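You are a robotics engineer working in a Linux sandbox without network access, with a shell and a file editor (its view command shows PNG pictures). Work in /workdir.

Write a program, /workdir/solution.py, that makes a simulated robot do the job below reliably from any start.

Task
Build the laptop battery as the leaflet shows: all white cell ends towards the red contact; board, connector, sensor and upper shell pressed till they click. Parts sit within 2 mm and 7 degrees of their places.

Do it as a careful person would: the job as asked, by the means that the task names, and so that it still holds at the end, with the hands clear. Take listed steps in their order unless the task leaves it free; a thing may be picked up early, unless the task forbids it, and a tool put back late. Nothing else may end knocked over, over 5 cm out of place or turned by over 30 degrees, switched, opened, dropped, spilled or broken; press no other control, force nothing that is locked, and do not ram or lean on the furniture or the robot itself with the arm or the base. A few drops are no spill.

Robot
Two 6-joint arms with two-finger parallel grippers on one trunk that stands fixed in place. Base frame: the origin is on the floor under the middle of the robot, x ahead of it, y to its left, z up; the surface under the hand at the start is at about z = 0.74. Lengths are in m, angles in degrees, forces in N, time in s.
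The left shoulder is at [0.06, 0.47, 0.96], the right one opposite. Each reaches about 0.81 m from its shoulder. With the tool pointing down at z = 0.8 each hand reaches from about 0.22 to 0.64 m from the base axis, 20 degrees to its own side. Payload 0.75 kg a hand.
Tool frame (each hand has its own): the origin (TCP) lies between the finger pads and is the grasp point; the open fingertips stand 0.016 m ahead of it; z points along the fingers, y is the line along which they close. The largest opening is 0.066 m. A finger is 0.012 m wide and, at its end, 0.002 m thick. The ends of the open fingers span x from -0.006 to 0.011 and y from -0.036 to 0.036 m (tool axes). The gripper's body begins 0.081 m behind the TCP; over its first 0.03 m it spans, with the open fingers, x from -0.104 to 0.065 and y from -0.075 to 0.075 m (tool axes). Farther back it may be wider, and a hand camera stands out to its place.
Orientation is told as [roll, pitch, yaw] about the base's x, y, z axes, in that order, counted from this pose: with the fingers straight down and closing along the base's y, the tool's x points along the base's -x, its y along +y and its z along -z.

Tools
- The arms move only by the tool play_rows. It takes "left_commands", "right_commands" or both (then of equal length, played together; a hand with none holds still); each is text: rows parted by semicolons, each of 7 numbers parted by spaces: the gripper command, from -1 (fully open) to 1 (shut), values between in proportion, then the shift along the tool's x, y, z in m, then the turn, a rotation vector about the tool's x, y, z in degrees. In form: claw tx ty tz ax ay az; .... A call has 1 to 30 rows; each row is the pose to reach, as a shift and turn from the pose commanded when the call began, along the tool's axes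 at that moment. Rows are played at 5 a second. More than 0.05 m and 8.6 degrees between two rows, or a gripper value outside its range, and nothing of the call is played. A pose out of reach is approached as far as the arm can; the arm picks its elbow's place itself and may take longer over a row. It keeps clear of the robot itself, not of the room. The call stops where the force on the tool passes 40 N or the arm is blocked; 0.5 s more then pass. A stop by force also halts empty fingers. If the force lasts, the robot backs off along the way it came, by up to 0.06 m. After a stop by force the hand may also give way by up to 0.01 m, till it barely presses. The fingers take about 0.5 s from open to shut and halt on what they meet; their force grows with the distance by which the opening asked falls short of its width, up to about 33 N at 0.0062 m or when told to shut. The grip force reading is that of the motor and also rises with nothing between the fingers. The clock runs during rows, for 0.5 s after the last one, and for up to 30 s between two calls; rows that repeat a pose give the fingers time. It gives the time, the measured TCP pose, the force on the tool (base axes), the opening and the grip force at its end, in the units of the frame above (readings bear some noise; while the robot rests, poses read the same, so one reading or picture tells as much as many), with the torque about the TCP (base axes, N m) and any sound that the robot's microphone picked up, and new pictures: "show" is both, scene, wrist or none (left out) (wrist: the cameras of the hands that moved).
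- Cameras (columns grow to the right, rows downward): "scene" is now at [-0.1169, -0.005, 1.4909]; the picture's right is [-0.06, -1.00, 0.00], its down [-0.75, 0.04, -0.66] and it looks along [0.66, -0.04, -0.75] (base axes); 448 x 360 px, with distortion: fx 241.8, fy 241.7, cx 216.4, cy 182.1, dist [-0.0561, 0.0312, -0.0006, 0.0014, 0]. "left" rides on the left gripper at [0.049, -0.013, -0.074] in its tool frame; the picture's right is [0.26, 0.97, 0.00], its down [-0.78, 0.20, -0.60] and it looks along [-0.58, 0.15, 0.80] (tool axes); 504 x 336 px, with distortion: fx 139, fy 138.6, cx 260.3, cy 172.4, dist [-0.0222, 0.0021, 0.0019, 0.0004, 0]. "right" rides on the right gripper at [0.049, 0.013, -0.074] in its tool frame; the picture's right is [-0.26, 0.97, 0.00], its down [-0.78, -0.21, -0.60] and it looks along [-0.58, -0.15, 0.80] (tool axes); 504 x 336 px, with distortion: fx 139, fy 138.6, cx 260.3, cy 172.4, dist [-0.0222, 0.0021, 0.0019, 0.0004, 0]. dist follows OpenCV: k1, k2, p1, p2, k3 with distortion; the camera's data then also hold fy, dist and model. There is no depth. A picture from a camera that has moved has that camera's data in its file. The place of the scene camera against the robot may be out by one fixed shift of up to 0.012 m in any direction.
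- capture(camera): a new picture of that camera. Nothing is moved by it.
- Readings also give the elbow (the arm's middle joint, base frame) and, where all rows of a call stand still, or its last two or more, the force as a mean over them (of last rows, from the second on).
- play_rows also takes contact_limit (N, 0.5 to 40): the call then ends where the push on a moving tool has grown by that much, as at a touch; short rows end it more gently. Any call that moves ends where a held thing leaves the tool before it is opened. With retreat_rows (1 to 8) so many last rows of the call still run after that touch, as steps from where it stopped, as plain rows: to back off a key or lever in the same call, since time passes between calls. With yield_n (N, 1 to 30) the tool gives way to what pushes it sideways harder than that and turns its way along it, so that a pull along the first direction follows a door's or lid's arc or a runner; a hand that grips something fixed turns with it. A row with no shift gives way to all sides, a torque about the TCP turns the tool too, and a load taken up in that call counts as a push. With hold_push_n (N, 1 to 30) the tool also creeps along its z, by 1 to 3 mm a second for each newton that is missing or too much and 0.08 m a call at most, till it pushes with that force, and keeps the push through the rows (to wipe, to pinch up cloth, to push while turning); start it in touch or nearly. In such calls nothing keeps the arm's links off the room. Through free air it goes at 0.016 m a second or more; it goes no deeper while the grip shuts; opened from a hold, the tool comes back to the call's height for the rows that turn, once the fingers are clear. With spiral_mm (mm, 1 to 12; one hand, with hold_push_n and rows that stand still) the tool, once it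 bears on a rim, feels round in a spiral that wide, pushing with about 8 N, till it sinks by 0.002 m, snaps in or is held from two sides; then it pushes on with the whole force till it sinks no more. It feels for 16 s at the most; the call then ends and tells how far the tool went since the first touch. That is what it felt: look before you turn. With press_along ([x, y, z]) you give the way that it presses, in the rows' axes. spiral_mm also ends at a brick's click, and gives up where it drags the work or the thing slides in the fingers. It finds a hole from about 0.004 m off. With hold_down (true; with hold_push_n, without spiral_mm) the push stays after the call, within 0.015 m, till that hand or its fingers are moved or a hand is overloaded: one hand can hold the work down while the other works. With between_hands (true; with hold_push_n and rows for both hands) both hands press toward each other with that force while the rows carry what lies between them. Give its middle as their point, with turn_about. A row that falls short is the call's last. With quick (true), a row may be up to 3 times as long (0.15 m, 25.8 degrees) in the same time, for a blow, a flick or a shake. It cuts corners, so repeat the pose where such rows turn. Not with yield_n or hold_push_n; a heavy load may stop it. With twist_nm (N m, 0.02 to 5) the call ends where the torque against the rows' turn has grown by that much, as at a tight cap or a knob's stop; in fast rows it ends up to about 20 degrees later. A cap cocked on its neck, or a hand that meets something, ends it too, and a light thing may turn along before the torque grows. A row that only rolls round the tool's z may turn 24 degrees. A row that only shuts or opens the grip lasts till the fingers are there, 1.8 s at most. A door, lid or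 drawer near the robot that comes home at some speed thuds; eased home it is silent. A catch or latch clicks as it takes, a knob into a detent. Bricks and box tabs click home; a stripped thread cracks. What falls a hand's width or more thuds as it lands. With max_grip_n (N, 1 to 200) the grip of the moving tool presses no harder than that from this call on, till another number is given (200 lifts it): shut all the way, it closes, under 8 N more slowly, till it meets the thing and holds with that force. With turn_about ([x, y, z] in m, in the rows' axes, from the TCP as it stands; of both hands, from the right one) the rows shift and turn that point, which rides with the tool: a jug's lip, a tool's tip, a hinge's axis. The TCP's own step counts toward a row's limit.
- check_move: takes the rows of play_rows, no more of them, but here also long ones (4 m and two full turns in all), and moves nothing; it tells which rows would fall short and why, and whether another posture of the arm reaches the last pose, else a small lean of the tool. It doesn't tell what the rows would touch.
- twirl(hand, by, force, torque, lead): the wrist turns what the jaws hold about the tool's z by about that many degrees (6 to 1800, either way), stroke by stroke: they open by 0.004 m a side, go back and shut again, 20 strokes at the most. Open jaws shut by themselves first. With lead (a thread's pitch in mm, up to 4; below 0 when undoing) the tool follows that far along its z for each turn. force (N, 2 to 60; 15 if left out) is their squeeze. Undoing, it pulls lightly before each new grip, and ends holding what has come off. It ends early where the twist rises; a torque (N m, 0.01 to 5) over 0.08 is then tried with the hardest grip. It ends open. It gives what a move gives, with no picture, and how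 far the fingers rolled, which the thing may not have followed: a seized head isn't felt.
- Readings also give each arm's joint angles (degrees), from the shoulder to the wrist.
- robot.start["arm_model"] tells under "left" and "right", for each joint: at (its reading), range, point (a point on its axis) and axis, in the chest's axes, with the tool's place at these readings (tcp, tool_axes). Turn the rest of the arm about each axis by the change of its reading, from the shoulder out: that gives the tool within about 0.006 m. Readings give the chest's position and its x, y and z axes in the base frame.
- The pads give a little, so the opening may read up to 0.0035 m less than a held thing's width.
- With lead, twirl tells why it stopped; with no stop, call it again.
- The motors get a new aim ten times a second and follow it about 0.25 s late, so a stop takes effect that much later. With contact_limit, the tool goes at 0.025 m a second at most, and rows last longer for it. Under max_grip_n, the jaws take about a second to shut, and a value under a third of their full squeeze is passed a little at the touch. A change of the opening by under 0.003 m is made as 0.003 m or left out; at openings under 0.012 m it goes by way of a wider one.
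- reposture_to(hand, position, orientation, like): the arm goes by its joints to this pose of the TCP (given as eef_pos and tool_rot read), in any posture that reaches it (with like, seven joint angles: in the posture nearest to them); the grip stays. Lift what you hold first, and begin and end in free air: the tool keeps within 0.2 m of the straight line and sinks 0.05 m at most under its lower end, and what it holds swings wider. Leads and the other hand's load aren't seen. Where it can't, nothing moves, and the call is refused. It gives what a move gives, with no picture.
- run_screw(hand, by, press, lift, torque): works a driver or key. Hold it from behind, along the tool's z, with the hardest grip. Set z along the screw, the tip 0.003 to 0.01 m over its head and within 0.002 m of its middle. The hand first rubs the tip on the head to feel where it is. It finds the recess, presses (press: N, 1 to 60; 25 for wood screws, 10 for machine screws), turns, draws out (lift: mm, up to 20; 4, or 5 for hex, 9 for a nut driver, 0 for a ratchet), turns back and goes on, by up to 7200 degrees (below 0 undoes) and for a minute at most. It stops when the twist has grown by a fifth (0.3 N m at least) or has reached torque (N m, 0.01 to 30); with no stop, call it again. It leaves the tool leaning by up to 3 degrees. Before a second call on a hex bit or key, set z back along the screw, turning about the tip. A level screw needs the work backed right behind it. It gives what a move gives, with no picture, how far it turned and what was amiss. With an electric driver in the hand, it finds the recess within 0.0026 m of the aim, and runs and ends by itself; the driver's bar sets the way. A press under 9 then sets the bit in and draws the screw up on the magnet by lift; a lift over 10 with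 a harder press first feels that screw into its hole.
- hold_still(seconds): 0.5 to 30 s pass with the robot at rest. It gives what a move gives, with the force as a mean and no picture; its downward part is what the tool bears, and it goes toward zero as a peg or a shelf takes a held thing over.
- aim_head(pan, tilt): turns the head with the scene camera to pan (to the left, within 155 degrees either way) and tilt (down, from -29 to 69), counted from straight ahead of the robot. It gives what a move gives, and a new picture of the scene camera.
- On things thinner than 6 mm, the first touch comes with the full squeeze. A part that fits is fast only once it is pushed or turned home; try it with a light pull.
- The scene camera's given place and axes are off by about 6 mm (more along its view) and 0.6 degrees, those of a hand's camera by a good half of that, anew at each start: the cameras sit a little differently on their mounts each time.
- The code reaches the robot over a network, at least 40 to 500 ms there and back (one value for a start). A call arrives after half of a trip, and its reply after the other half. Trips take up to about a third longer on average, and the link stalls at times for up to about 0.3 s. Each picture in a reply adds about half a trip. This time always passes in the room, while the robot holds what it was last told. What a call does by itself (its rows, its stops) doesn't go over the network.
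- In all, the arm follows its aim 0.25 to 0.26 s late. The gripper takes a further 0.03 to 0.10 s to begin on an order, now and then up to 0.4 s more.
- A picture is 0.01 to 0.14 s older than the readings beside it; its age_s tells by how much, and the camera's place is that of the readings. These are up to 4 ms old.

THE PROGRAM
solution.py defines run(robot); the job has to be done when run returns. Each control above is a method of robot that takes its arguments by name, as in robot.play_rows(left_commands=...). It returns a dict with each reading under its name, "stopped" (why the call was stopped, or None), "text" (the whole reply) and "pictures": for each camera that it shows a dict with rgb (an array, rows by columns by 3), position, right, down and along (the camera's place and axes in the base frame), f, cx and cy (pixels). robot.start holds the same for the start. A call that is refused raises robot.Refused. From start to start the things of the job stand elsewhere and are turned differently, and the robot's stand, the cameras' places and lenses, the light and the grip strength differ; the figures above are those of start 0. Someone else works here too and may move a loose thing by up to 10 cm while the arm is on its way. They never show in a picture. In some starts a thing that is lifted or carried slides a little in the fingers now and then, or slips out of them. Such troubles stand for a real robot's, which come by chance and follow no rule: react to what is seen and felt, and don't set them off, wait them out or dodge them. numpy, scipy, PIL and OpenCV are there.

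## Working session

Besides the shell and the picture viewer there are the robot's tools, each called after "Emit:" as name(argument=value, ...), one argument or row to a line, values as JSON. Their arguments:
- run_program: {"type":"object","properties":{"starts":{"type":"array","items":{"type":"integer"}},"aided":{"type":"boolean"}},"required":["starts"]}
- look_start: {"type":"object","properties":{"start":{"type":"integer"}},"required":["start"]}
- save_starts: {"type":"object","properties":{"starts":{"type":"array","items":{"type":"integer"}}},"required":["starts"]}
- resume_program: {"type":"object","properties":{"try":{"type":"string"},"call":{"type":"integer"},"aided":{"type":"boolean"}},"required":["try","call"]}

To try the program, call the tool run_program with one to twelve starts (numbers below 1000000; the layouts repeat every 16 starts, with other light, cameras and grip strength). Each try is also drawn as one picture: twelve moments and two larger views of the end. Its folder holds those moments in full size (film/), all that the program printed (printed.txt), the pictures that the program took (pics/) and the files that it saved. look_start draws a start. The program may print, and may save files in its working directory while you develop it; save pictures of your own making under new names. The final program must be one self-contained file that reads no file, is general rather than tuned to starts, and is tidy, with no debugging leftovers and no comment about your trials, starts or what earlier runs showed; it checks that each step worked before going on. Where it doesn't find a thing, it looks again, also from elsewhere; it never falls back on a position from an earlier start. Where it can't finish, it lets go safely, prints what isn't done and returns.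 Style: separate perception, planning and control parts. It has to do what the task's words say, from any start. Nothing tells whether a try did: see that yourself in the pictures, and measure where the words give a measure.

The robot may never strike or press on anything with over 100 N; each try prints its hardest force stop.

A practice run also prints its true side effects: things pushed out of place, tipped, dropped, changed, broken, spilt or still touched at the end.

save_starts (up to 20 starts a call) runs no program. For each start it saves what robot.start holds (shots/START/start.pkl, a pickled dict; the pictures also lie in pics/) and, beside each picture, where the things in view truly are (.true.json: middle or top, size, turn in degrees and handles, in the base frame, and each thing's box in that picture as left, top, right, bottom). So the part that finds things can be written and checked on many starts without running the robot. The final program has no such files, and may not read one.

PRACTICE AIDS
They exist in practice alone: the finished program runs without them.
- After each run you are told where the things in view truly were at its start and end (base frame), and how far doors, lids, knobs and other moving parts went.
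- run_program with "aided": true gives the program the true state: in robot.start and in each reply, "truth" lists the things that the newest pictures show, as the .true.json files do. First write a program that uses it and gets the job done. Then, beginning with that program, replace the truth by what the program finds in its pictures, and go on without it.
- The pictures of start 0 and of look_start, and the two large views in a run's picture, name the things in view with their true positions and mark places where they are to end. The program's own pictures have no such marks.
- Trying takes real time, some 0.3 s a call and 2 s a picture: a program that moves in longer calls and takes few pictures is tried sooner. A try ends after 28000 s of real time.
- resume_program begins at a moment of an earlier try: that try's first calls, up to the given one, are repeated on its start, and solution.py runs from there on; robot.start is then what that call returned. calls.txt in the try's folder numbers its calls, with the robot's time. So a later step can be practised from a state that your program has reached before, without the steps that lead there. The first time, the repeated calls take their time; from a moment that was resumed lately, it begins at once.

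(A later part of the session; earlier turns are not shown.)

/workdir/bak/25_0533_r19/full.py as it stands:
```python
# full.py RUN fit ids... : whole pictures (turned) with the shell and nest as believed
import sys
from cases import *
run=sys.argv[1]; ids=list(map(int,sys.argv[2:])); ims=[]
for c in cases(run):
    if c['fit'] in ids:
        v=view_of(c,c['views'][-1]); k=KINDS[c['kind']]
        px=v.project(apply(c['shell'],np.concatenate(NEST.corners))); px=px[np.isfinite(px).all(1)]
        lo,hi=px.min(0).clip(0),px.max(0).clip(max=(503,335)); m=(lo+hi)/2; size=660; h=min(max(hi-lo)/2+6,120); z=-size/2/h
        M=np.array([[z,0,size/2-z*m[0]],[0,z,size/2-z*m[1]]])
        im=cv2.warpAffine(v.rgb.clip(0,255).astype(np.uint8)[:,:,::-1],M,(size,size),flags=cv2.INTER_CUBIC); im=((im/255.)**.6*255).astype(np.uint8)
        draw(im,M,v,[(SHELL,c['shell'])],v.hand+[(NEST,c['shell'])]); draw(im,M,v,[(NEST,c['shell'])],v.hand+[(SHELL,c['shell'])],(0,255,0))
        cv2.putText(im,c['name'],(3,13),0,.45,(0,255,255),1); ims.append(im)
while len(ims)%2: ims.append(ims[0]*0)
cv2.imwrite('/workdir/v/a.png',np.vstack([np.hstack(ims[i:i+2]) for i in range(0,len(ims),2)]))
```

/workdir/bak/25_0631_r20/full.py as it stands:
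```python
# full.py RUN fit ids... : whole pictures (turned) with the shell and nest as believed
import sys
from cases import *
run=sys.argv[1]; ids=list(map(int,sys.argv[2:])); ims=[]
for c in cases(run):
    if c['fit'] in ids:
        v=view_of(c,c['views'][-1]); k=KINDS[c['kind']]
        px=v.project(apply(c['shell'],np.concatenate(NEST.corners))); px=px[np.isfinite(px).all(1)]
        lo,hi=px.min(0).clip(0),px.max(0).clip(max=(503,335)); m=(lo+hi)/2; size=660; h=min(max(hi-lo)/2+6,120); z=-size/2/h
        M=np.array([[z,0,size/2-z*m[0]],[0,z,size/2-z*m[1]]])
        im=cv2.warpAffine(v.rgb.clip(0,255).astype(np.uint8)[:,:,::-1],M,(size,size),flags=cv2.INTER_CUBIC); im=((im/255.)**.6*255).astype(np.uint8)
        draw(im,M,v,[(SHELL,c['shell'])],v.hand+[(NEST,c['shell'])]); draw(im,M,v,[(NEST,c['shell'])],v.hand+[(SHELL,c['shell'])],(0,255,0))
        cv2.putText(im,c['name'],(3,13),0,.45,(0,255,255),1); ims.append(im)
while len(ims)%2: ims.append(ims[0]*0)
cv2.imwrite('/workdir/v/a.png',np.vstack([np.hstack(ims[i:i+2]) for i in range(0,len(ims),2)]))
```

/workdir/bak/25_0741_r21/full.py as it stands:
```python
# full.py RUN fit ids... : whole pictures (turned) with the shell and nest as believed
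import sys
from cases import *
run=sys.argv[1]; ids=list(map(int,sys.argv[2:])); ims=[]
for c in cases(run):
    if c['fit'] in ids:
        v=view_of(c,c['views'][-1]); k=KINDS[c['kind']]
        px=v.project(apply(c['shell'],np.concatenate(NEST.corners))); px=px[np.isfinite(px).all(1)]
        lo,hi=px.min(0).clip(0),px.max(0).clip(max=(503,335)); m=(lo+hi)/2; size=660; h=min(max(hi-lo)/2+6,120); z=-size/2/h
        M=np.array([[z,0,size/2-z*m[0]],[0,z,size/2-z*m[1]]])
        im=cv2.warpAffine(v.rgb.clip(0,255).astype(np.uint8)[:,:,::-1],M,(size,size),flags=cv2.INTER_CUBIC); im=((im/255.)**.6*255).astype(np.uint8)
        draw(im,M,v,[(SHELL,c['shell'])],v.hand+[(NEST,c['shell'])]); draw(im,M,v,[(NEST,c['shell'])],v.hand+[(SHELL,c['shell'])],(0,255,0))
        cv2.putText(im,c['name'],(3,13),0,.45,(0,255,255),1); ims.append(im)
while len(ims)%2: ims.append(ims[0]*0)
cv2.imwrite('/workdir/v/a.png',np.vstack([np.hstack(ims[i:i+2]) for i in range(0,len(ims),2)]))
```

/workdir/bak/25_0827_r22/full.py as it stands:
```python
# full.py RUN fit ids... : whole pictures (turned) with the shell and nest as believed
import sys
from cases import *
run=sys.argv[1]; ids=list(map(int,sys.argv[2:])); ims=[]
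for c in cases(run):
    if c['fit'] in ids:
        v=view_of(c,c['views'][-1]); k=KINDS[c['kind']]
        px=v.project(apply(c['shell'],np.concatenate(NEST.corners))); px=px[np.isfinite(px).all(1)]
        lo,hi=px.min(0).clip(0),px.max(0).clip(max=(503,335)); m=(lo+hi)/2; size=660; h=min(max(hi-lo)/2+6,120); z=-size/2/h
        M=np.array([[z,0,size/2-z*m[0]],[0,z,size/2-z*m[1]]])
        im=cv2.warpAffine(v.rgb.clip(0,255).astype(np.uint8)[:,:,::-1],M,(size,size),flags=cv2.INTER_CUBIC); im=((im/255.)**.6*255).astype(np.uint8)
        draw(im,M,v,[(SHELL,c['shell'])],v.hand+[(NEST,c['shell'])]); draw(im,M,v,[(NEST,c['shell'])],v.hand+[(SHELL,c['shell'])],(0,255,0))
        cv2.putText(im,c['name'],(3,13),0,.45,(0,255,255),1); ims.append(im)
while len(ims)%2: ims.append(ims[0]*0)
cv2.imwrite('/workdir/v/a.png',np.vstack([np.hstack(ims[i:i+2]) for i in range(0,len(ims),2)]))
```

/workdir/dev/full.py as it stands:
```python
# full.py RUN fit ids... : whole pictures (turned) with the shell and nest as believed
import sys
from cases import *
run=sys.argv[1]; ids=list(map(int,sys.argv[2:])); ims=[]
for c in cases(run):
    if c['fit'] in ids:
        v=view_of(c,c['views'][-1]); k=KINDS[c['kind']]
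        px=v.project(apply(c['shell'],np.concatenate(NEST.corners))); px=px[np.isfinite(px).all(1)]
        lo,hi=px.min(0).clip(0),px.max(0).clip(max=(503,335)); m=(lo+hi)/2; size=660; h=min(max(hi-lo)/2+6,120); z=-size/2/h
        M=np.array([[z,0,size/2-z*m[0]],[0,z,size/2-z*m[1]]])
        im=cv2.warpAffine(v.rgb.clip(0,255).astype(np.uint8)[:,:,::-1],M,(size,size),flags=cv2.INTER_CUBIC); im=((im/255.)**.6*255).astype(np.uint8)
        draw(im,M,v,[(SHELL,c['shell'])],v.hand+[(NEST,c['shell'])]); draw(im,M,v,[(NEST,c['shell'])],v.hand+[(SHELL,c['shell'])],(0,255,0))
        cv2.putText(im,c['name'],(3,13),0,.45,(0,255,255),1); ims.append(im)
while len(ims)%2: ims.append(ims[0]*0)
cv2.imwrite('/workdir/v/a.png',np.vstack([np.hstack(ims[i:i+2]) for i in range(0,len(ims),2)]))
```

View /workdir/v/a.png

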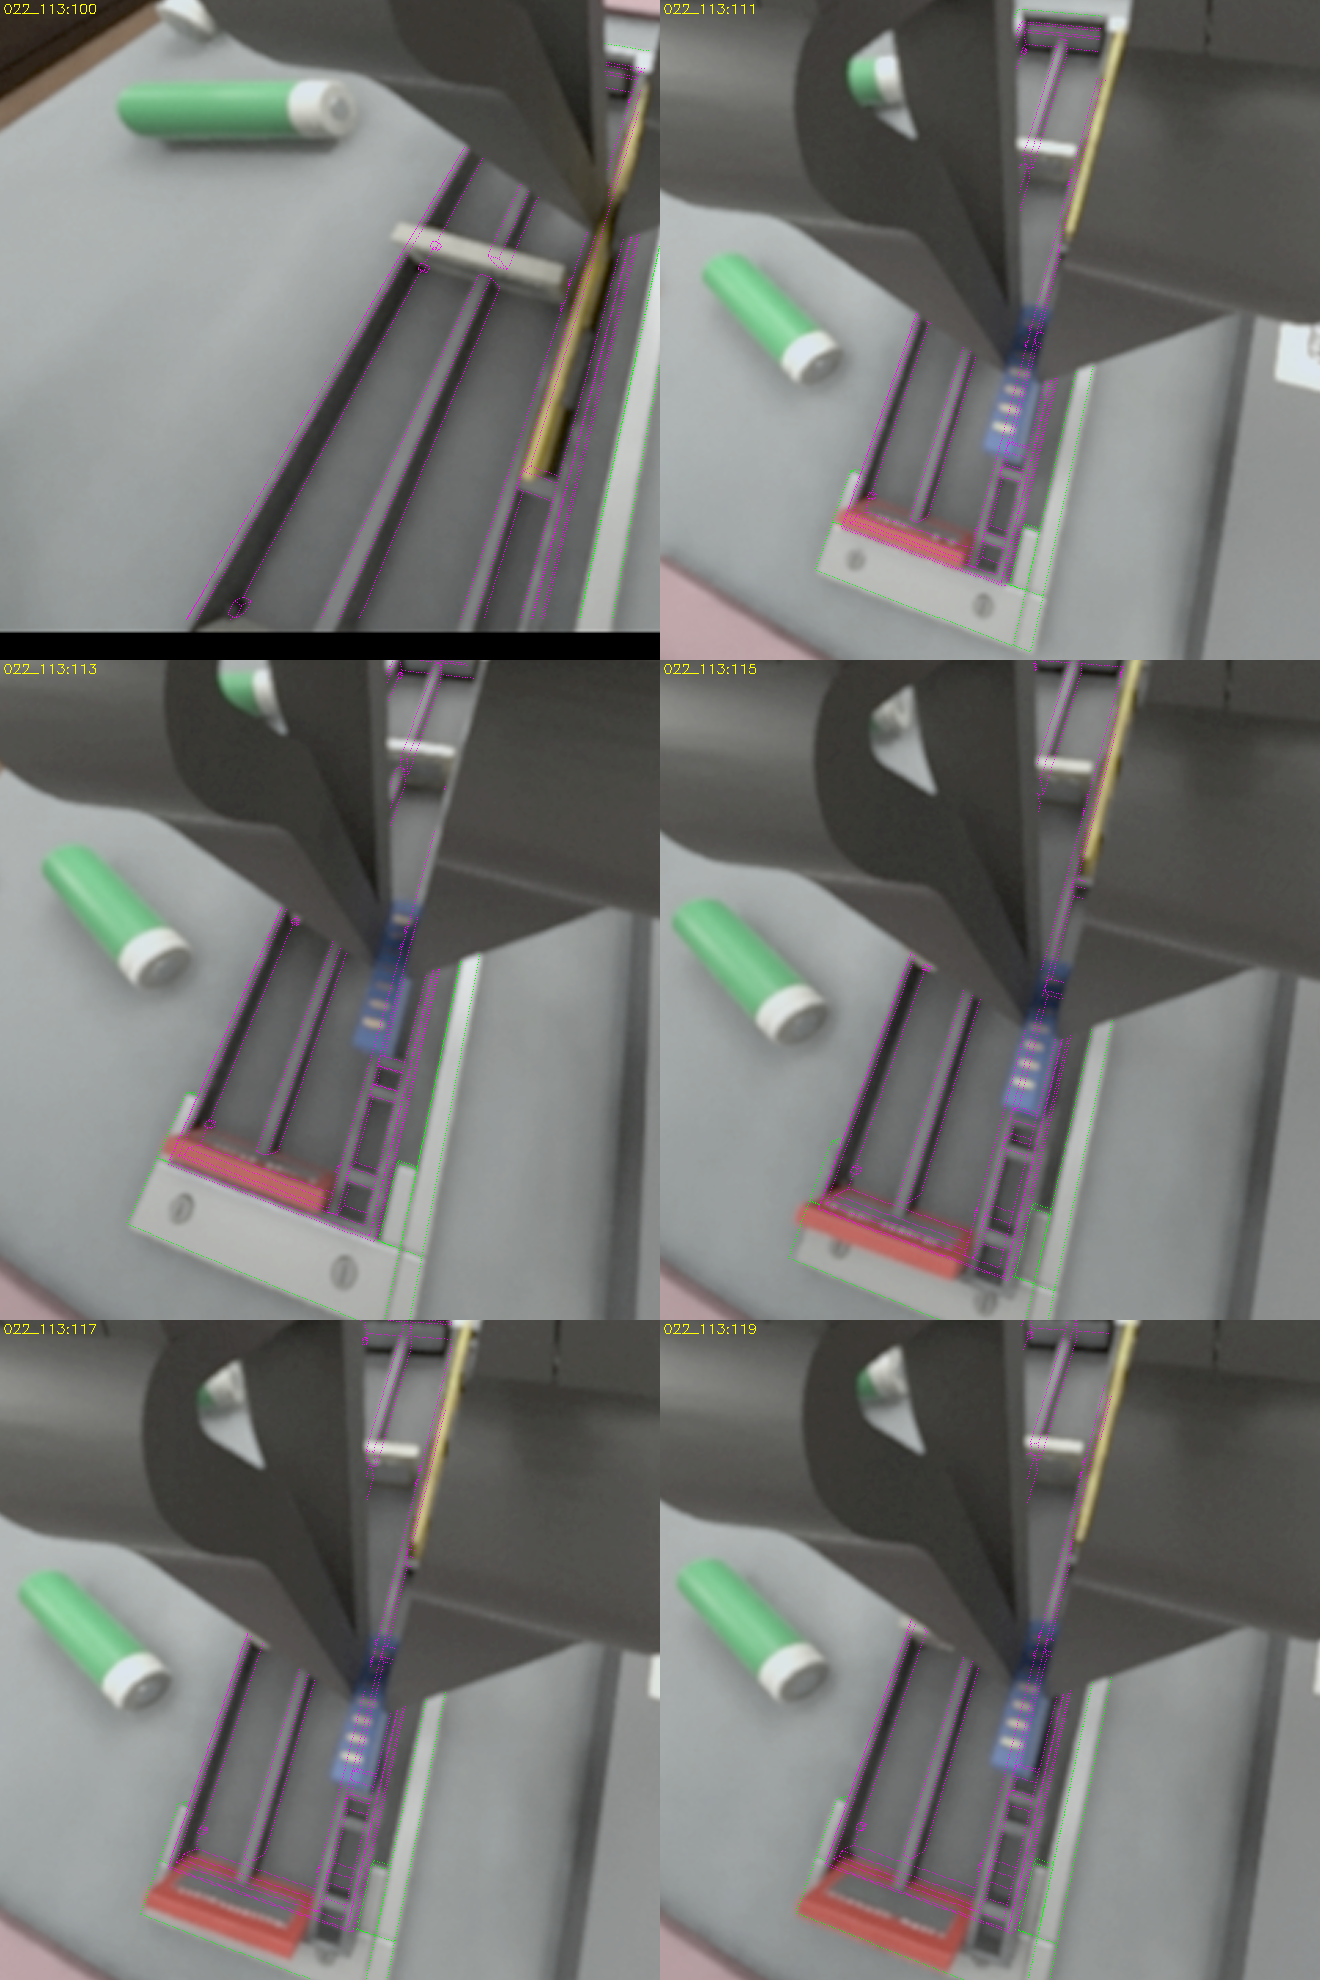

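```bash
cd /workdir && sed -n '/STEP 5/,$p' runs/022_start116/log.txt | grep -v "pins side\|truth" | cut -c1-150 | sed -n '1,130p'; grep -n "STEP\|TROUBLE" runs/022_start116/log.txt | cut -c1-120
```

```text
[274 686] === STEP 5 connector cpu 101
[274 686] plan connector 5.8 (left,False) (right,True) (left,True) [392.5 195.0 743.0]
[275 693]  fit 116 lying connector agr 0.54 len 276 [-0.7 -1.6 -0.6 0.7 -0.4 0.2] share 0.88 [-5.1 0.0]
[276 698]  fit 117 lying connector agr 0.53 len 207 [1.5 0.5 0.4 0.3 -0.5 0.4] share 0.90 [0.0 -12.6]
[276 698] plan connector 5.8 (left,False) (right,True) (left,True) [393.3 193.9 742.8]
[277 704]  fit 118 lying connector agr 0.55 len 160 [-1.3 -0.5 -0.3 -0.6 -0.2 -0.1] share 0.87 [0.0 -12.6]
[278 706]  fit 119 lying connector agr 0.53 len 354 [-0.1 -0.0 0.2 -0.1 0.1 -0.2] share 0.75 [0.0 -12.6]
[280 710] at the grasp left [0.4 0.8 -0.3]
[281 712] gap 32.9 of 34.0
[282 714]  fit 120 held connector agr 0.44 len 215 [0.3 0.0 0.5 -0.4 -0.6 0.0] share 0.57 [0.0 -12.6]
[282 714] plan connector 5.4 (left,False) (right,True) (left,True) [392.3 193.7 765.0]
[283 717]  fit 121 held connector agr 0.36 len 214 [-0.2 0.2 0.3 0.1 -1.0 0.1] share 0.78 [0.0 -12.6]
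[285 724]  fit 122 offered connector agr 0.47 len 150 [0.3 2.1 0.2 0.6 0.0 -0.0] share 0.45 [0.0 -12.6]
[286 727]  fit 123 offered connector agr 0.39 len 592 [-0.1 -0.2 0.3 0.4 -0.0 0.1] share 0.45 [0.0 -12.6]
[290 733] at the grasp right [0.8 -1.7 -0.6]
[291 735] gap 22.9 of 24.0
[296 747]  fit 124 held connector agr 0.42 len 163 [-1.0 -0.1 -0.2 -0.3 0.5 -0.5] share 0.81 [0.0 -12.6]
[296 747] plan connector 3.4 (right,False) (left,True) [392.3 -11.8 843.5]
[297 752]  fit 125 held connector agr 0.14 len 162 [0.1 0.0 -0.1 0.4 -0.4 -0.3] share 0.70 [0.0 -12.6]
[299 759]  fit 126 offered connector agr 0.39 len 425 [1.3 0.6 0.1 -0.1 -0.0 -0.1] share 0.80 [0.0 -19.4]
[300 761]  fit 127 offered connector agr 0.41 len 675 [0.2 0.1 0.1 -0.0 -0.1 0.1] share 0.55 [0.0 -26.9]
[303 766] at the grasp left [0.9 -0.3 0.5]
[304 768] gap 5.2 of 6.0
[309 781]  fit 128 held connector agr 0.32 len 155 [-1.3 -0.2 0.4 -0.2 0.6 -0.4] share 0.43 [0.0 -36.5]
[309 781] plan connector 0.6 (left,False) [406.6 -36.2 828.7]
[311 788]  fit 129 shell left agr 0.35 len 2557 [-0.0 -0.1 0.4 0.3 -0.5 -0.0]
[311 788]  fit 130 held connector agr 0.35 len 148 [0.0 -0.1 0.8 -0.0 0.0 0.2] share 0.40 [0.0 -46.2]
[312 792]  fit 131 shell left agr 0.38 len 2634 [0.1 0.2 0.3 0.4 -0.6 -0.3]
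[312 792]  fit 132 held connector agr 0.30 len 150 [0.0 0.0 -0.1 0.4 -0.5 0.3] share 0.32 [0.0]
[316 798] felt toe 7.0 heel 7.1 back -0.1 across -0.6 error -2.0
[317 800]  fit 133 shell left agr 0.35 len 2712 [1.3 -1.2 4.7 0.6 -0.2 -0.1]
[317 800]  fit 134 held connector agr 0.30 len 140 [-0.2 0.0 -0.2 -1.8 -0.6 0.1] share 0.20 [0.0]
[321 806] hover toe 11.1 heel 16.9 back 2.6 across 0.0
[322 808] dip toe 7.2 heel 13.0 back 1.5 across 0.7 wanted 2.2
[324 811]  fit 135 shell left agr 0.34 len 2725 [-0.3 -1.3 5.1 0.8 -1.3 -0.2]
[324 811]  fit 136 held connector agr 0.37 len 146 [-0.2 -0.1 0.2 1.4 -0.5 0.1] share 0.24 [0.0]
[324 811] hover toe 11.2 heel 17.5 back 3.7 across 0.3
[325 814] dip toe 6.4 heel 12.5 back 4.3 across 1.6 wanted 2.2
[327 817]  fit 137 shell left agr 0.37 len 2559 [-0.8 2.5 -1.8 -0.3 0.9 0.1]
[327 817]  fit 138 held connector agr 0.37 len 150 [0.2 0.0 0.1 0.9 0.9 0.2] share 0.28 [0.0]
[329 820] hover toe 12.4 heel 18.4 back 3.1 across 0.3
[330 822] dip toe 6.3 heel 12.6 back 4.3 across 0.4 wanted 2.2
[332 826]  fit 139 shell left agr 0.32 len 2679 [0.5 3.6 4.5 0.4 -1.0 -0.4]
[332 826]  fit 140 held connector agr 0.38 len 149 [-0.1 -0.0 -0.1 -0.2 -0.0 0.3] share 0.25 [0.0]
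[332 826] hover toe 11.4 heel 17.6 back 4.8 across -0.3
[333 828] dip toe 5.0 heel 10.9 back 4.4 across -0.8 wanted 2.2
[334 830] slide toe 4.4 heel 10.3 back 1.0 across 1.1
[335 832] heel toe 5.7 heel 7.4 back 0.4 across 0.3
[336 833] slide toe 6.9 heel 12.7 back 0.1 across 0.4
[337 835] heel toe 9.4 heel 10.9 back -2.5 across 3.4
[338 836] heel toe 9.6 heel 11.0 back -2.3 across 3.6
[339 838] heel toe 9.7 heel 11.4 back -2.9 across 3.0
[340 840] slide toe 10.0 heel 15.5 back -3.0 across 3.1
[341 841] heel toe 10.5 heel 12.0 back -4.8 across 5.6
[342 842] heel toe 9.7 heel 11.0 back -5.7 across 7.3
[343 844] heel toe 9.9 heel 11.4 back -5.8 across 8.2
[344 846] level toe 10.7 heel 10.9 back -3.9 across 8.2
[345 848]  fit 141 shell left agr 0.39 len 2635 [1.3 -1.7 -1.5 0.1 -0.8 -0.1]
[345 848]  fit 142 held connector agr 0.33 len 153 [0.0 -0.0 -0.1 0.9 0.4 -0.1] share 0.49 [0.0]
[345 848] down toe 11.1 heel 11.2 back -4.9 across 6.3
[350 855]  fit 143 shell left agr 0.40 len 2664 [-0.1 3.6 0.8 -1.3 -0.8 0.3]
[350 855]  fit 144 held connector agr 0.38 len 111 [0.4 0.1 -0.4 -0.5 1.4 0.0] share 0.39 [0.0]
[350 855] down toe 0.2 heel -0.2 back -4.3 across 9.3
[350 855] rise -2.5
[351 858] press 6 reads 14 [0.2 0.3 -0.3]
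[352 859] press 8 reads 22 [0.0 0.8 -0.6]
[353 860] press 10 reads 17 [0.1 0.8 -0.6]
[354 862] press 12 reads 14 [0.1 0.9 -0.6]
[355 863] press 14 reads 17 [0.1 1.0 -0.7]
[356 864] press 16 reads 18 [0.1 1.1 -0.7]
[357 865] press 18 reads 23 [0.4 0.8 -0.9]
[358 867] press 20 reads 21 [0.4 0.8 -1.0]
[359 868] press 22 reads 31 [0.4 0.9 -1.1]
[360 869] press 24 reads 30 [0.5 1.0 -1.1]
[361 870] press 26 reads 34 [0.4 1.1 -1.3]
[361 870] rise -1.0
[362 872] press 6 reads 13 [0.1 -0.1 0.0]
[363 873] press 8 reads 20 [0.5 0.2 -0.1]
[364 874] press 10 reads 19 [0.6 0.2 -0.0]
[365 876] press 12 reads 22 [0.6 0.2 -0.1]
[366 877] press 14 reads 25 [0.4 0.2 0.0]
[367 878] press 16 reads 18 [0.3 0.3 -0.0]
[368 880] press 18 reads 19 [0.2 0.4 -0.1]
[369 881] press 20 reads 30 [0.4 0.4 -0.5]
[370 882] press 22 reads 24 [0.3 0.5 -0.5]
[371 884] press 24 reads 31 [0.2 0.6 -0.5]
[372 885] press 26 reads 28 [0.1 0.7 -0.5]
[376 891]  fit 145 shell left agr 0.38 len 3038 [0.6 -0.1 -0.1 0.7 -0.4 -0.2]
[376 891]  fit 146 lying connector agr -0.13 len 155 [0.8 0.0 1.2 0.5 4.0 -0.8] share -0.76 [-5.0 0.0]
[377 895]  fit 147 shell left agr 0.40 len 4271 [-0.8 0.8 -0.3 0.7 0.2 -0.2]
[377 895]  fit 148 lying connector agr 0.18 len 128 [7.2 2.3 1.6 -3.0 7.3 -0.5] share 0.34 [0.0 -1.9]
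[378 901]  fit 149 shell left agr 0.38 len 2785 [0.5 -0.9 0.3 -0.4 -0.2 -0.2]
[380 909]  fit 150 shell left agr 0.28 len 2583 [0.1 0.2 0.1 0.2 -0.8 0.1]
[380 909] review connector [7.1 2.4 5.5 7.3 2.3 3.7] True
[380 909] plan connector 1.0 (left,False) [472.7 110.3 758.6]
[381 916]  fit 151 lying connector agr 0.44 len 307 [3.1 4.0 -5.7 4.4 -9.9 0.4] share 0.62 [0.0 -21.5]
[383 924]  fit 152 lying connector agr 0.08 len 135 [5.5 1.4 -1.2 0.4 -0.5 -2.3] share -0.44 [0.0 -14.2]
[383 924] TROUBLE the connector is not where it was seen
[397 967] found connector (0.45,475,115,763) (-0.1,485,95,752) (-0.25,485,132,752) (-0.26,465,95,754) (-0.35,480,115,745)
[397 967] plan connector 0.9 (left,False) [475.0 115.0 763.1]
[398 981]  fit 153 lying connector agr 0.39 len 271 [1.5 -0.9 -11.1 -1.7 -2.9 0.1] share 0.53 [0.0 -20.8]
[399 986]  fit 154 lying connector agr 0.39 len 113 [-1.5 0.5 2.8 -0.1 0.4 -0.1] share 0.46 [0.0 -28.8]
[400 988]  fit 155 lying connector agr 0.37 len 247 [-0.1 0.3 1.0 0.1 0.1 0.1] share 0.45 [0.0 -37.3]
[407 998] at the grasp left [-2.8 0.2 -2.8]
[409 1002] gap 0.0 of 6.0
[409 1002] TROUBLE the fingers have not got the connector
[411 1006] plan connector 3.4 (left,False) [474.8 114.9 755.8]
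[412 1007]  fit 156 lying connector agr 0.42 len 111 [-0.1 0.2 1.1 0.7 0.3 0.2] share 0.39 [0.0 -45.4]
[413 1009]  fit 157 lying connector agr 0.40 len 249 [-0.1 0.2 0.8 0.0 -0.1 -0.1] share 0.37 [0.0 -52.7]
[418 1017] at the grasp left [1.0 -0.6 -0.2]
[419 1019] gap 0.0 of 6.0
[419 1019] TROUBLE the fingers have not got the connector
[421 1023] plan connector 3.5 (left,False) [474.6 115.3 757.6]
[423 1030]  fit 158 lying connector agr -0.15 len 117 [6.1 2.7 -0.5 -0.8 -1.2 -2.6] share -0.35 [0.0 -45.5]
[423 1030] TROUBLE the connector is not where it was seen
[447 1106] found connector (0.61,475,115,754) (0.24,478,88,763) (-0.11,485,95,752) (-0.29,465,98,754) (-0.31,485,132,752)
[447 1106] plan connector 5.5 (left,False) [475.0 115.0 754.0]
[448 1121]  fit 159 lying connector agr 0.43 len 366 [1.6 -0.5 -0.9 1.7 -5.8 0.3] share 0.56 [0.0 -23.3]
[449 1125]  fit 160 lying connector agr 0.39 len 113 [-0.8 0.9 0.2 -2.1 2.4 0.3] share 0.56 [0.0 -23.3]
[450 1127]  fit 161 lying connector agr 0.36 len 262 [-0.1 -0.2 0.1 -0.5 0.9 -0.2] share 0.58 [0.0 -23.3]
[454 1133] at the grasp left [-1.2 -1.3 -0.3]
[455 1136] gap 5.2 of 6.0
[456 1138]  fit 162 held connector agr 0.22 len 128 [-1.5 -0.3 0.4 1.5 0.8 -0.5] share 0.53 [0.0 -23.3]
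[456 1138] plan connector 3.0 (left,False) [475.1 112.5 778.3]
[457 1140]  fit 163 shell left agr 0.38 len 2488 [0.1 -0.5 0.1 1.0 -0.9 -0.2]
[457 1140]  fit 164 held connector agr 0.17 len 125 [0.1 -0.1 0.4 0.6 0.3 0.1] share 0.46 [0.0 -23.3]
[458 1143]  fit 165 shell left agr 0.38 len 2515 [0.4 0.1 -0.1 0.3 -0.4 0.0]
[458 1143]  fit 166 held connector agr 0.24 len 122 [-0.2 0.0 0.1 -0.7 0.2 0.0] share 0.33 [0.0]
[463 1151] felt toe 7.9 heel 7.9 back -1.0 across -0.6 error -1.1
[464 1153]  fit 167 shell left agr 0.38 len 2565 [0.3 -1.2 -0.4 1.0 -1.0 -0.1]
23:[32 108] === STEP 0 minus contact cpu 44
29:[35 147] TROUBLE the minus contact is not where it was seen
64:[71 244] === STEP 1 bridge contact cpu 55
112:[109 334] === STEP 2 bridge contact cpu 69
161:[147 418] === STEP 3 plus contact cpu 76
213:[201 535] === STEP 4 control board cpu 87
248:[224 588] TROUBLE the fingers have not got the control board
304:[274 686] === STEP 5 connector cpu 101
452:[383 924] TROUBLE the connector is not where it was seen
469:[409 1002] TROUBLE the fingers have not got the connector
481:[419 1019] TROUBLE the fingers have not got the connector
487:[423 1030] TROUBLE the connector is not where it was seen
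```

```bash
cd /workdir && cat src/b_models.py
```

```text
# ======================================================================================
# What the things look like. Every part has its origin in its middle and, when it is in
# place, the axes of the base frame. Tones are told against a table of TABLE_TONE.
# ======================================================================================

TABLE_TONE = np.array([130.0, 130.0, 130.0])
GREY, DARK, BLACK, METAL = (122, 121, 121), (58, 58, 58), (45, 44, 43), (200, 196, 190)
RED, WHITE, LABEL, PINK = (190, 72, 68), (222, 217, 206), (230, 230, 225), (185, 125, 140)
YELLOW, BLUE, ORANGE, GREEN = (205, 177, 55), (75, 115, 192), (225, 132, 65), (68, 156, 91)


def finger_shape(side):
    """One finger of a shut gripper in the tool frame; its inner face is toed in."""
    def inner(x, z):
        return x, side * (0.1 + 0.102 * (16 - z)), z

    def outer(x, z):
        return x, side * (1.5 + 0.44 * (16 - max(z, -38))), z

    face = [(7.8, 16), (-2.1, 16), (-24.6, -45), (18.1, -38)]
    loop = [(19 + 6.8 * np.cos(a), -51.5 + 6.8 * np.sin(a)) for a in np.radians([-90, -60, -30, 0, 25, 50])]
    shape = Shape().box((-19, 17.3), (side * 6.8, side * 24.5), (-85, -57), BLACK, False)
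    for corners in (face + [(-25.6, -57), (18.1, -57)], loop + [face[3], (0, -57)]):
        shape.hull([f(*corner) for corner in corners for f in (inner, outer)], BLACK)
    return shape.lines([(inner(*face[0]), inner(*face[1])), (inner(*face[1]), inner(*face[2])),
                        (inner(*face[0]), inner(*face[3])), (outer(*face[0]), outer(*face[3])),
                        (inner(*face[0]), outer(*face[0])), (inner(1, -0.8), inner(-17.6, -53.7)),
                        (inner(1, -0.8), inner(9, -42))])


OPEN, SHUT = 66.0, 0.15
DOWN = np.diag([-1.0, 1, -1, 1])
TIP = shift(3, 0, 16)
FINGERS = {side: finger_shape(side) for side in (-1, 1)}


def fingers(tool, gap):
    return [(shape, tool @ shift(0, side * gap / 2, 0)) for side, shape in FINGERS.items()]


def grey(tone):
    return tone, tone, tone


def shell_shape():
    """The lower shell; its origin is on the table under its middle."""
    shape = Shape().box((-28, 15.75), (-112, 112), (0, 2.05), grey(108), False)
    shape.box((15.75, 28), (-112, 112), (0, 2.05), grey(52), False)
    shape.box((28, 34), (-112, 112), (-1, 0), grey(75), False)
    for k in (-1, 1):
        shape.box((k * 26.65, k * 28), (-112, 112), (0, 9), grey(105), False)
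        shape.box((-28, 28), (k * 110.65, k * 112), (0, 9), grey(105), False)
        shape.box((k * 25, k * 26.65), (-110.65, 110.65), (0, 11.1), grey(112), False)
        shape.box((-26.65, 26.65), (k * 109.1, k * 110.65), (0, 11.1), grey(112), False)
        shape.box((-25, 15.75), (k * 107.55, k * 109.1), (2.05, 8.25), DARK if k > 0 else RED)
    for x, y, z in (28, 112, (0, 9)), (26.65, 110.65, (9, 11.1)), (25, 109.1, (2.05, 11.1)):
        shape.lines(Shape().box((-x, x), (-y, y), z, GREY).edges)
    shape.box((15.75, 18), (-109.1, 109.1), (2.05, 11), GREY)
    for y in (-102.2, -99.45), (-82.75, -79.95), (-75.15, -72.4), (-37.7, -34), (-2.1, 0.6), (101.45, 104.2):
        shape.box((18, 25), y, (2.05, 9.7), grey(110))
    for y in (-70, 0, 70):
        shape.box((-6.1, -3.1), (y - 32.65, y + 32.65), (2.05, 10.5), grey(135))
        for k, x in itertools.product((-1, 1), ((-25, -23.2), (13.95, 15.75))):
            shape.box(x, (y + k * 32.65, y + k * 31.1), (2.05, 4), grey(70))
    return shape


def nest_shape():
    shape = Shape().box((34.15, 39.55), (-113, 113), (0, 4.25), METAL)
    for k in (-1, 1):
        for x in (-34.15, 34.15), (34.15, 39.55):
            shape.box(x, (k * 113, k * 128), (0, 4.25), METAL)
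        for x in (-34.15, -28.87), (28.87, 34.15):
            shape.box(x, (k * 96.3, k * 113), (0, 4.25), METAL)
    return shape


SHELL, NEST = shell_shape(), nest_shape()
SHELL_SOLID = Shape().box((-28, 28), (-112, 112), (0, 11.1), GREY).box((-34, 39.5), (-128, 128), (0, 4.25), GREY)
TRUNK = Shape().box((-100, 145), (-600, 600), (600, 920), BLACK)
FLOOR, RIM, REST_HEIGHT = 2.05, 11.1, 6.0


UPRIGHT, FACE_UP, FACE_DOWN = np.eye(4), turn(Y, 90), turn(Y, -90)


def turned(rest, step=180, axis=Z):
    return [turn(axis, angle) @ rest for angle in range(0, 360, step)]


class Mark(collections.namedtuple("Mark", "colour height width length rests middle", defaults=[(0, 0, 0)])):
    """A patch of colour over the table, the ways in which a part may lie along it, and where it is on the part."""


class Kind:
    """A kind of part.
    places: where it goes in the lower shell (x, y, turn).
    marks: how it shows from afar as it is laid out, and how else after a fall.
    alike: turns that change nothing. twins: turns that change only its looks.
    mouth, tilt: how high over its seat it meets its neighbours, and how steeply it is led in.
    catch: how high over its seat it is held up till it is pressed and clicks; 0 if it has no catch.
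    plain: how plainly it shows against the lower shell, and so how far a picture of it there is trusted."""

    def __init__(self, name, shape, half, places, marks, alike=(UPRIGHT,), twins=(),
                 mouth=7.65, tilt=10.0, catch=0.0, base=FLOOR, plain=0.8):
        self.name, self.shape, self.half = name, shape, np.array(half, float)
        self.places = [shift(x, y, base + half[2]) @ turn(Z, angle) for x, y, angle in places]
        self.marks, self.alike, self.twins = marks, np.array(alike), np.array([UPRIGHT, *twins])
        self.mouth, self.tilt, self.catch, self.plain = mouth, tilt, catch, plain
        self.cloud = self.half * np.array(list(itertools.product((-1, 1), np.linspace(-1, 1, 3 + int(half[1] / 8)), (-1, 1))))
        self.solid = Shape().hull(np.concatenate(shape.corners).clip(-self.half, self.half), GREY)

    def height(self, T):
        """How high its middle is over the ground when it is turned so."""
        return self.half[2] if self is CELL else np.abs(T[2, :3]) @ self.half


def contact(name, colour, places, glare=0.0, plain=0.4):
    """Bright things look a little larger than they are, by their glare."""
    shape = Shape().box(*np.outer(np.add((2, 20, 9), glare), (-1, 1)), colour)
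    for k in (-1, 1):
        shape.patch((2 + glare) * k, (-16, 16), (-4.5, 4.5), grey(150))
    marks = Mark(colour, 22, 6, 40, [UPRIGHT]), Mark(colour, 6, 18, 40, [FACE_UP])
    return Kind(name, shape, (2, 20, 9), [(-4.6, y, 90) for y in places], marks, alike=turned(UPRIGHT),
                mouth=RIM - FLOOR, plain=plain)


CHIPS = -32.0, 0.0, 32.0


def board_shape():
    shape = Shape().box((-1, 1), (-50, 50), (-4.4, 9), YELLOW).box((-3.1, 3.1), (-50, 50), (-9, -4.4), grey(68))
    for k, y in itertools.product((-1, 1), CHIPS):
        shape.box((k, 2.55 * k), (y - 6.9, y + 6.9), (-2.2, 6), grey(78))
    return shape


PIN_PITCH = 4.1


def connector_shape():
    shape = Shape().box((-3, 3), (-17, 17), (-12, 12), BLUE)
    for y in PIN_PITCH * np.arange(-3, 4):
        shape.box((-2, 2), (y - 0.8, y + 0.8), (12, 12.02), (200, 180, 130), False)
    return shape


def sensor_shape():
    return Shape().box((-3.3, 3.3), (-8.3, 8.3), (-9.3, 9.3), ORANGE).patch(-3.3, (-5.2, 5.2), (-2.7, 5.9), (190, 185, 180))


def cell_shape():
    return Rod(9, (-32.5, -23.7, 32.5), (WHITE, GREEN)).disc(0, 0.39, grey(160)).disc(-1, 0.84, grey(160))


def lid_shape():
    shape = Shape().box((-28, 28), (-112, 112), (-7.5, 7.5), grey(114))
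    return shape.patch((-20.05, 14.15), (-25.4, 95.15), 7.5, LABEL).patch((17.8, 25.3), (-72.4, -37.7), 7.5, BLACK)


MINUS = contact("minus contact", grey(50), [105], plain=0.2)
BRIDGE = contact("bridge contact", WHITE, [35, -35], 0.13)
PLUS = contact("plus contact", RED, [-105])
BOARD = Kind("control board", board_shape(), (3.1, 50, 9), [(21.5, 51.0, 0)],
             [Mark(YELLOW, 7, 14, 100, turned(FACE_UP), (0, 0, 2))], twins=[turn(X, 180)], tilt=4.0, catch=1.0)
CONNECTOR = Kind("connector", connector_shape(), (3, 17, 12), [(21.5, -55.05, 0)],
                 [Mark(BLUE, 7, 24, 34, [FACE_UP]), Mark(BLUE, 20, 8, 34, [UPRIGHT])], twins=[turn(X, 180)], catch=4.0)
SENSOR = Kind("heat sensor", sensor_shape(), (3, 8, 9), [(21.5, -91.1, 0)],
              [Mark(ORANGE, 7, 18, 18, turned(FACE_UP, 90)), Mark(ORANGE, 7, 18, 18, turned(FACE_DOWN, 90)[:2] + [UPRIGHT])],
              twins=[turn(X, a) for a in (90, 180, 270)], tilt=17.0, catch=1.0)
CELL = Kind("battery cell", cell_shape(), (9, 32.5, 9),
            [(x, y, 0) for x in (6.35, -15.55) for y in (70, 0, -70)], [Mark(GREEN, 11, 18, 56, turned(UPRIGHT), (0, 4.4, 0))],
            alike=turned(UPRIGHT, 10, Y), twins=[shift(0, 8.8, 0) @ turn(Z, 180)], mouth=18.0, tilt=7.0)
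LID = Kind("upper battery shell", lid_shape(), (28, 112, 7.5), [(0, 0, 0)],
           [Mark(LABEL, 15, 34, 120, turned(UPRIGHT), (-3, 35, 7.5))], twins=[shift(-5.9, 69.75, 0) @ turn(Z, 180)],
           mouth=17.0, tilt=0.7, catch=1.0, base=9.0)
CONTACTS = MINUS, BRIDGE, PLUS
KINDS = *CONTACTS, BOARD, CONNECTOR, SENSOR, CELL, LID
```

```bash
cd /workdir && dev/py dev/full.py 022_start116 132 134 136 138 140 144
```

```text
(no output)
```

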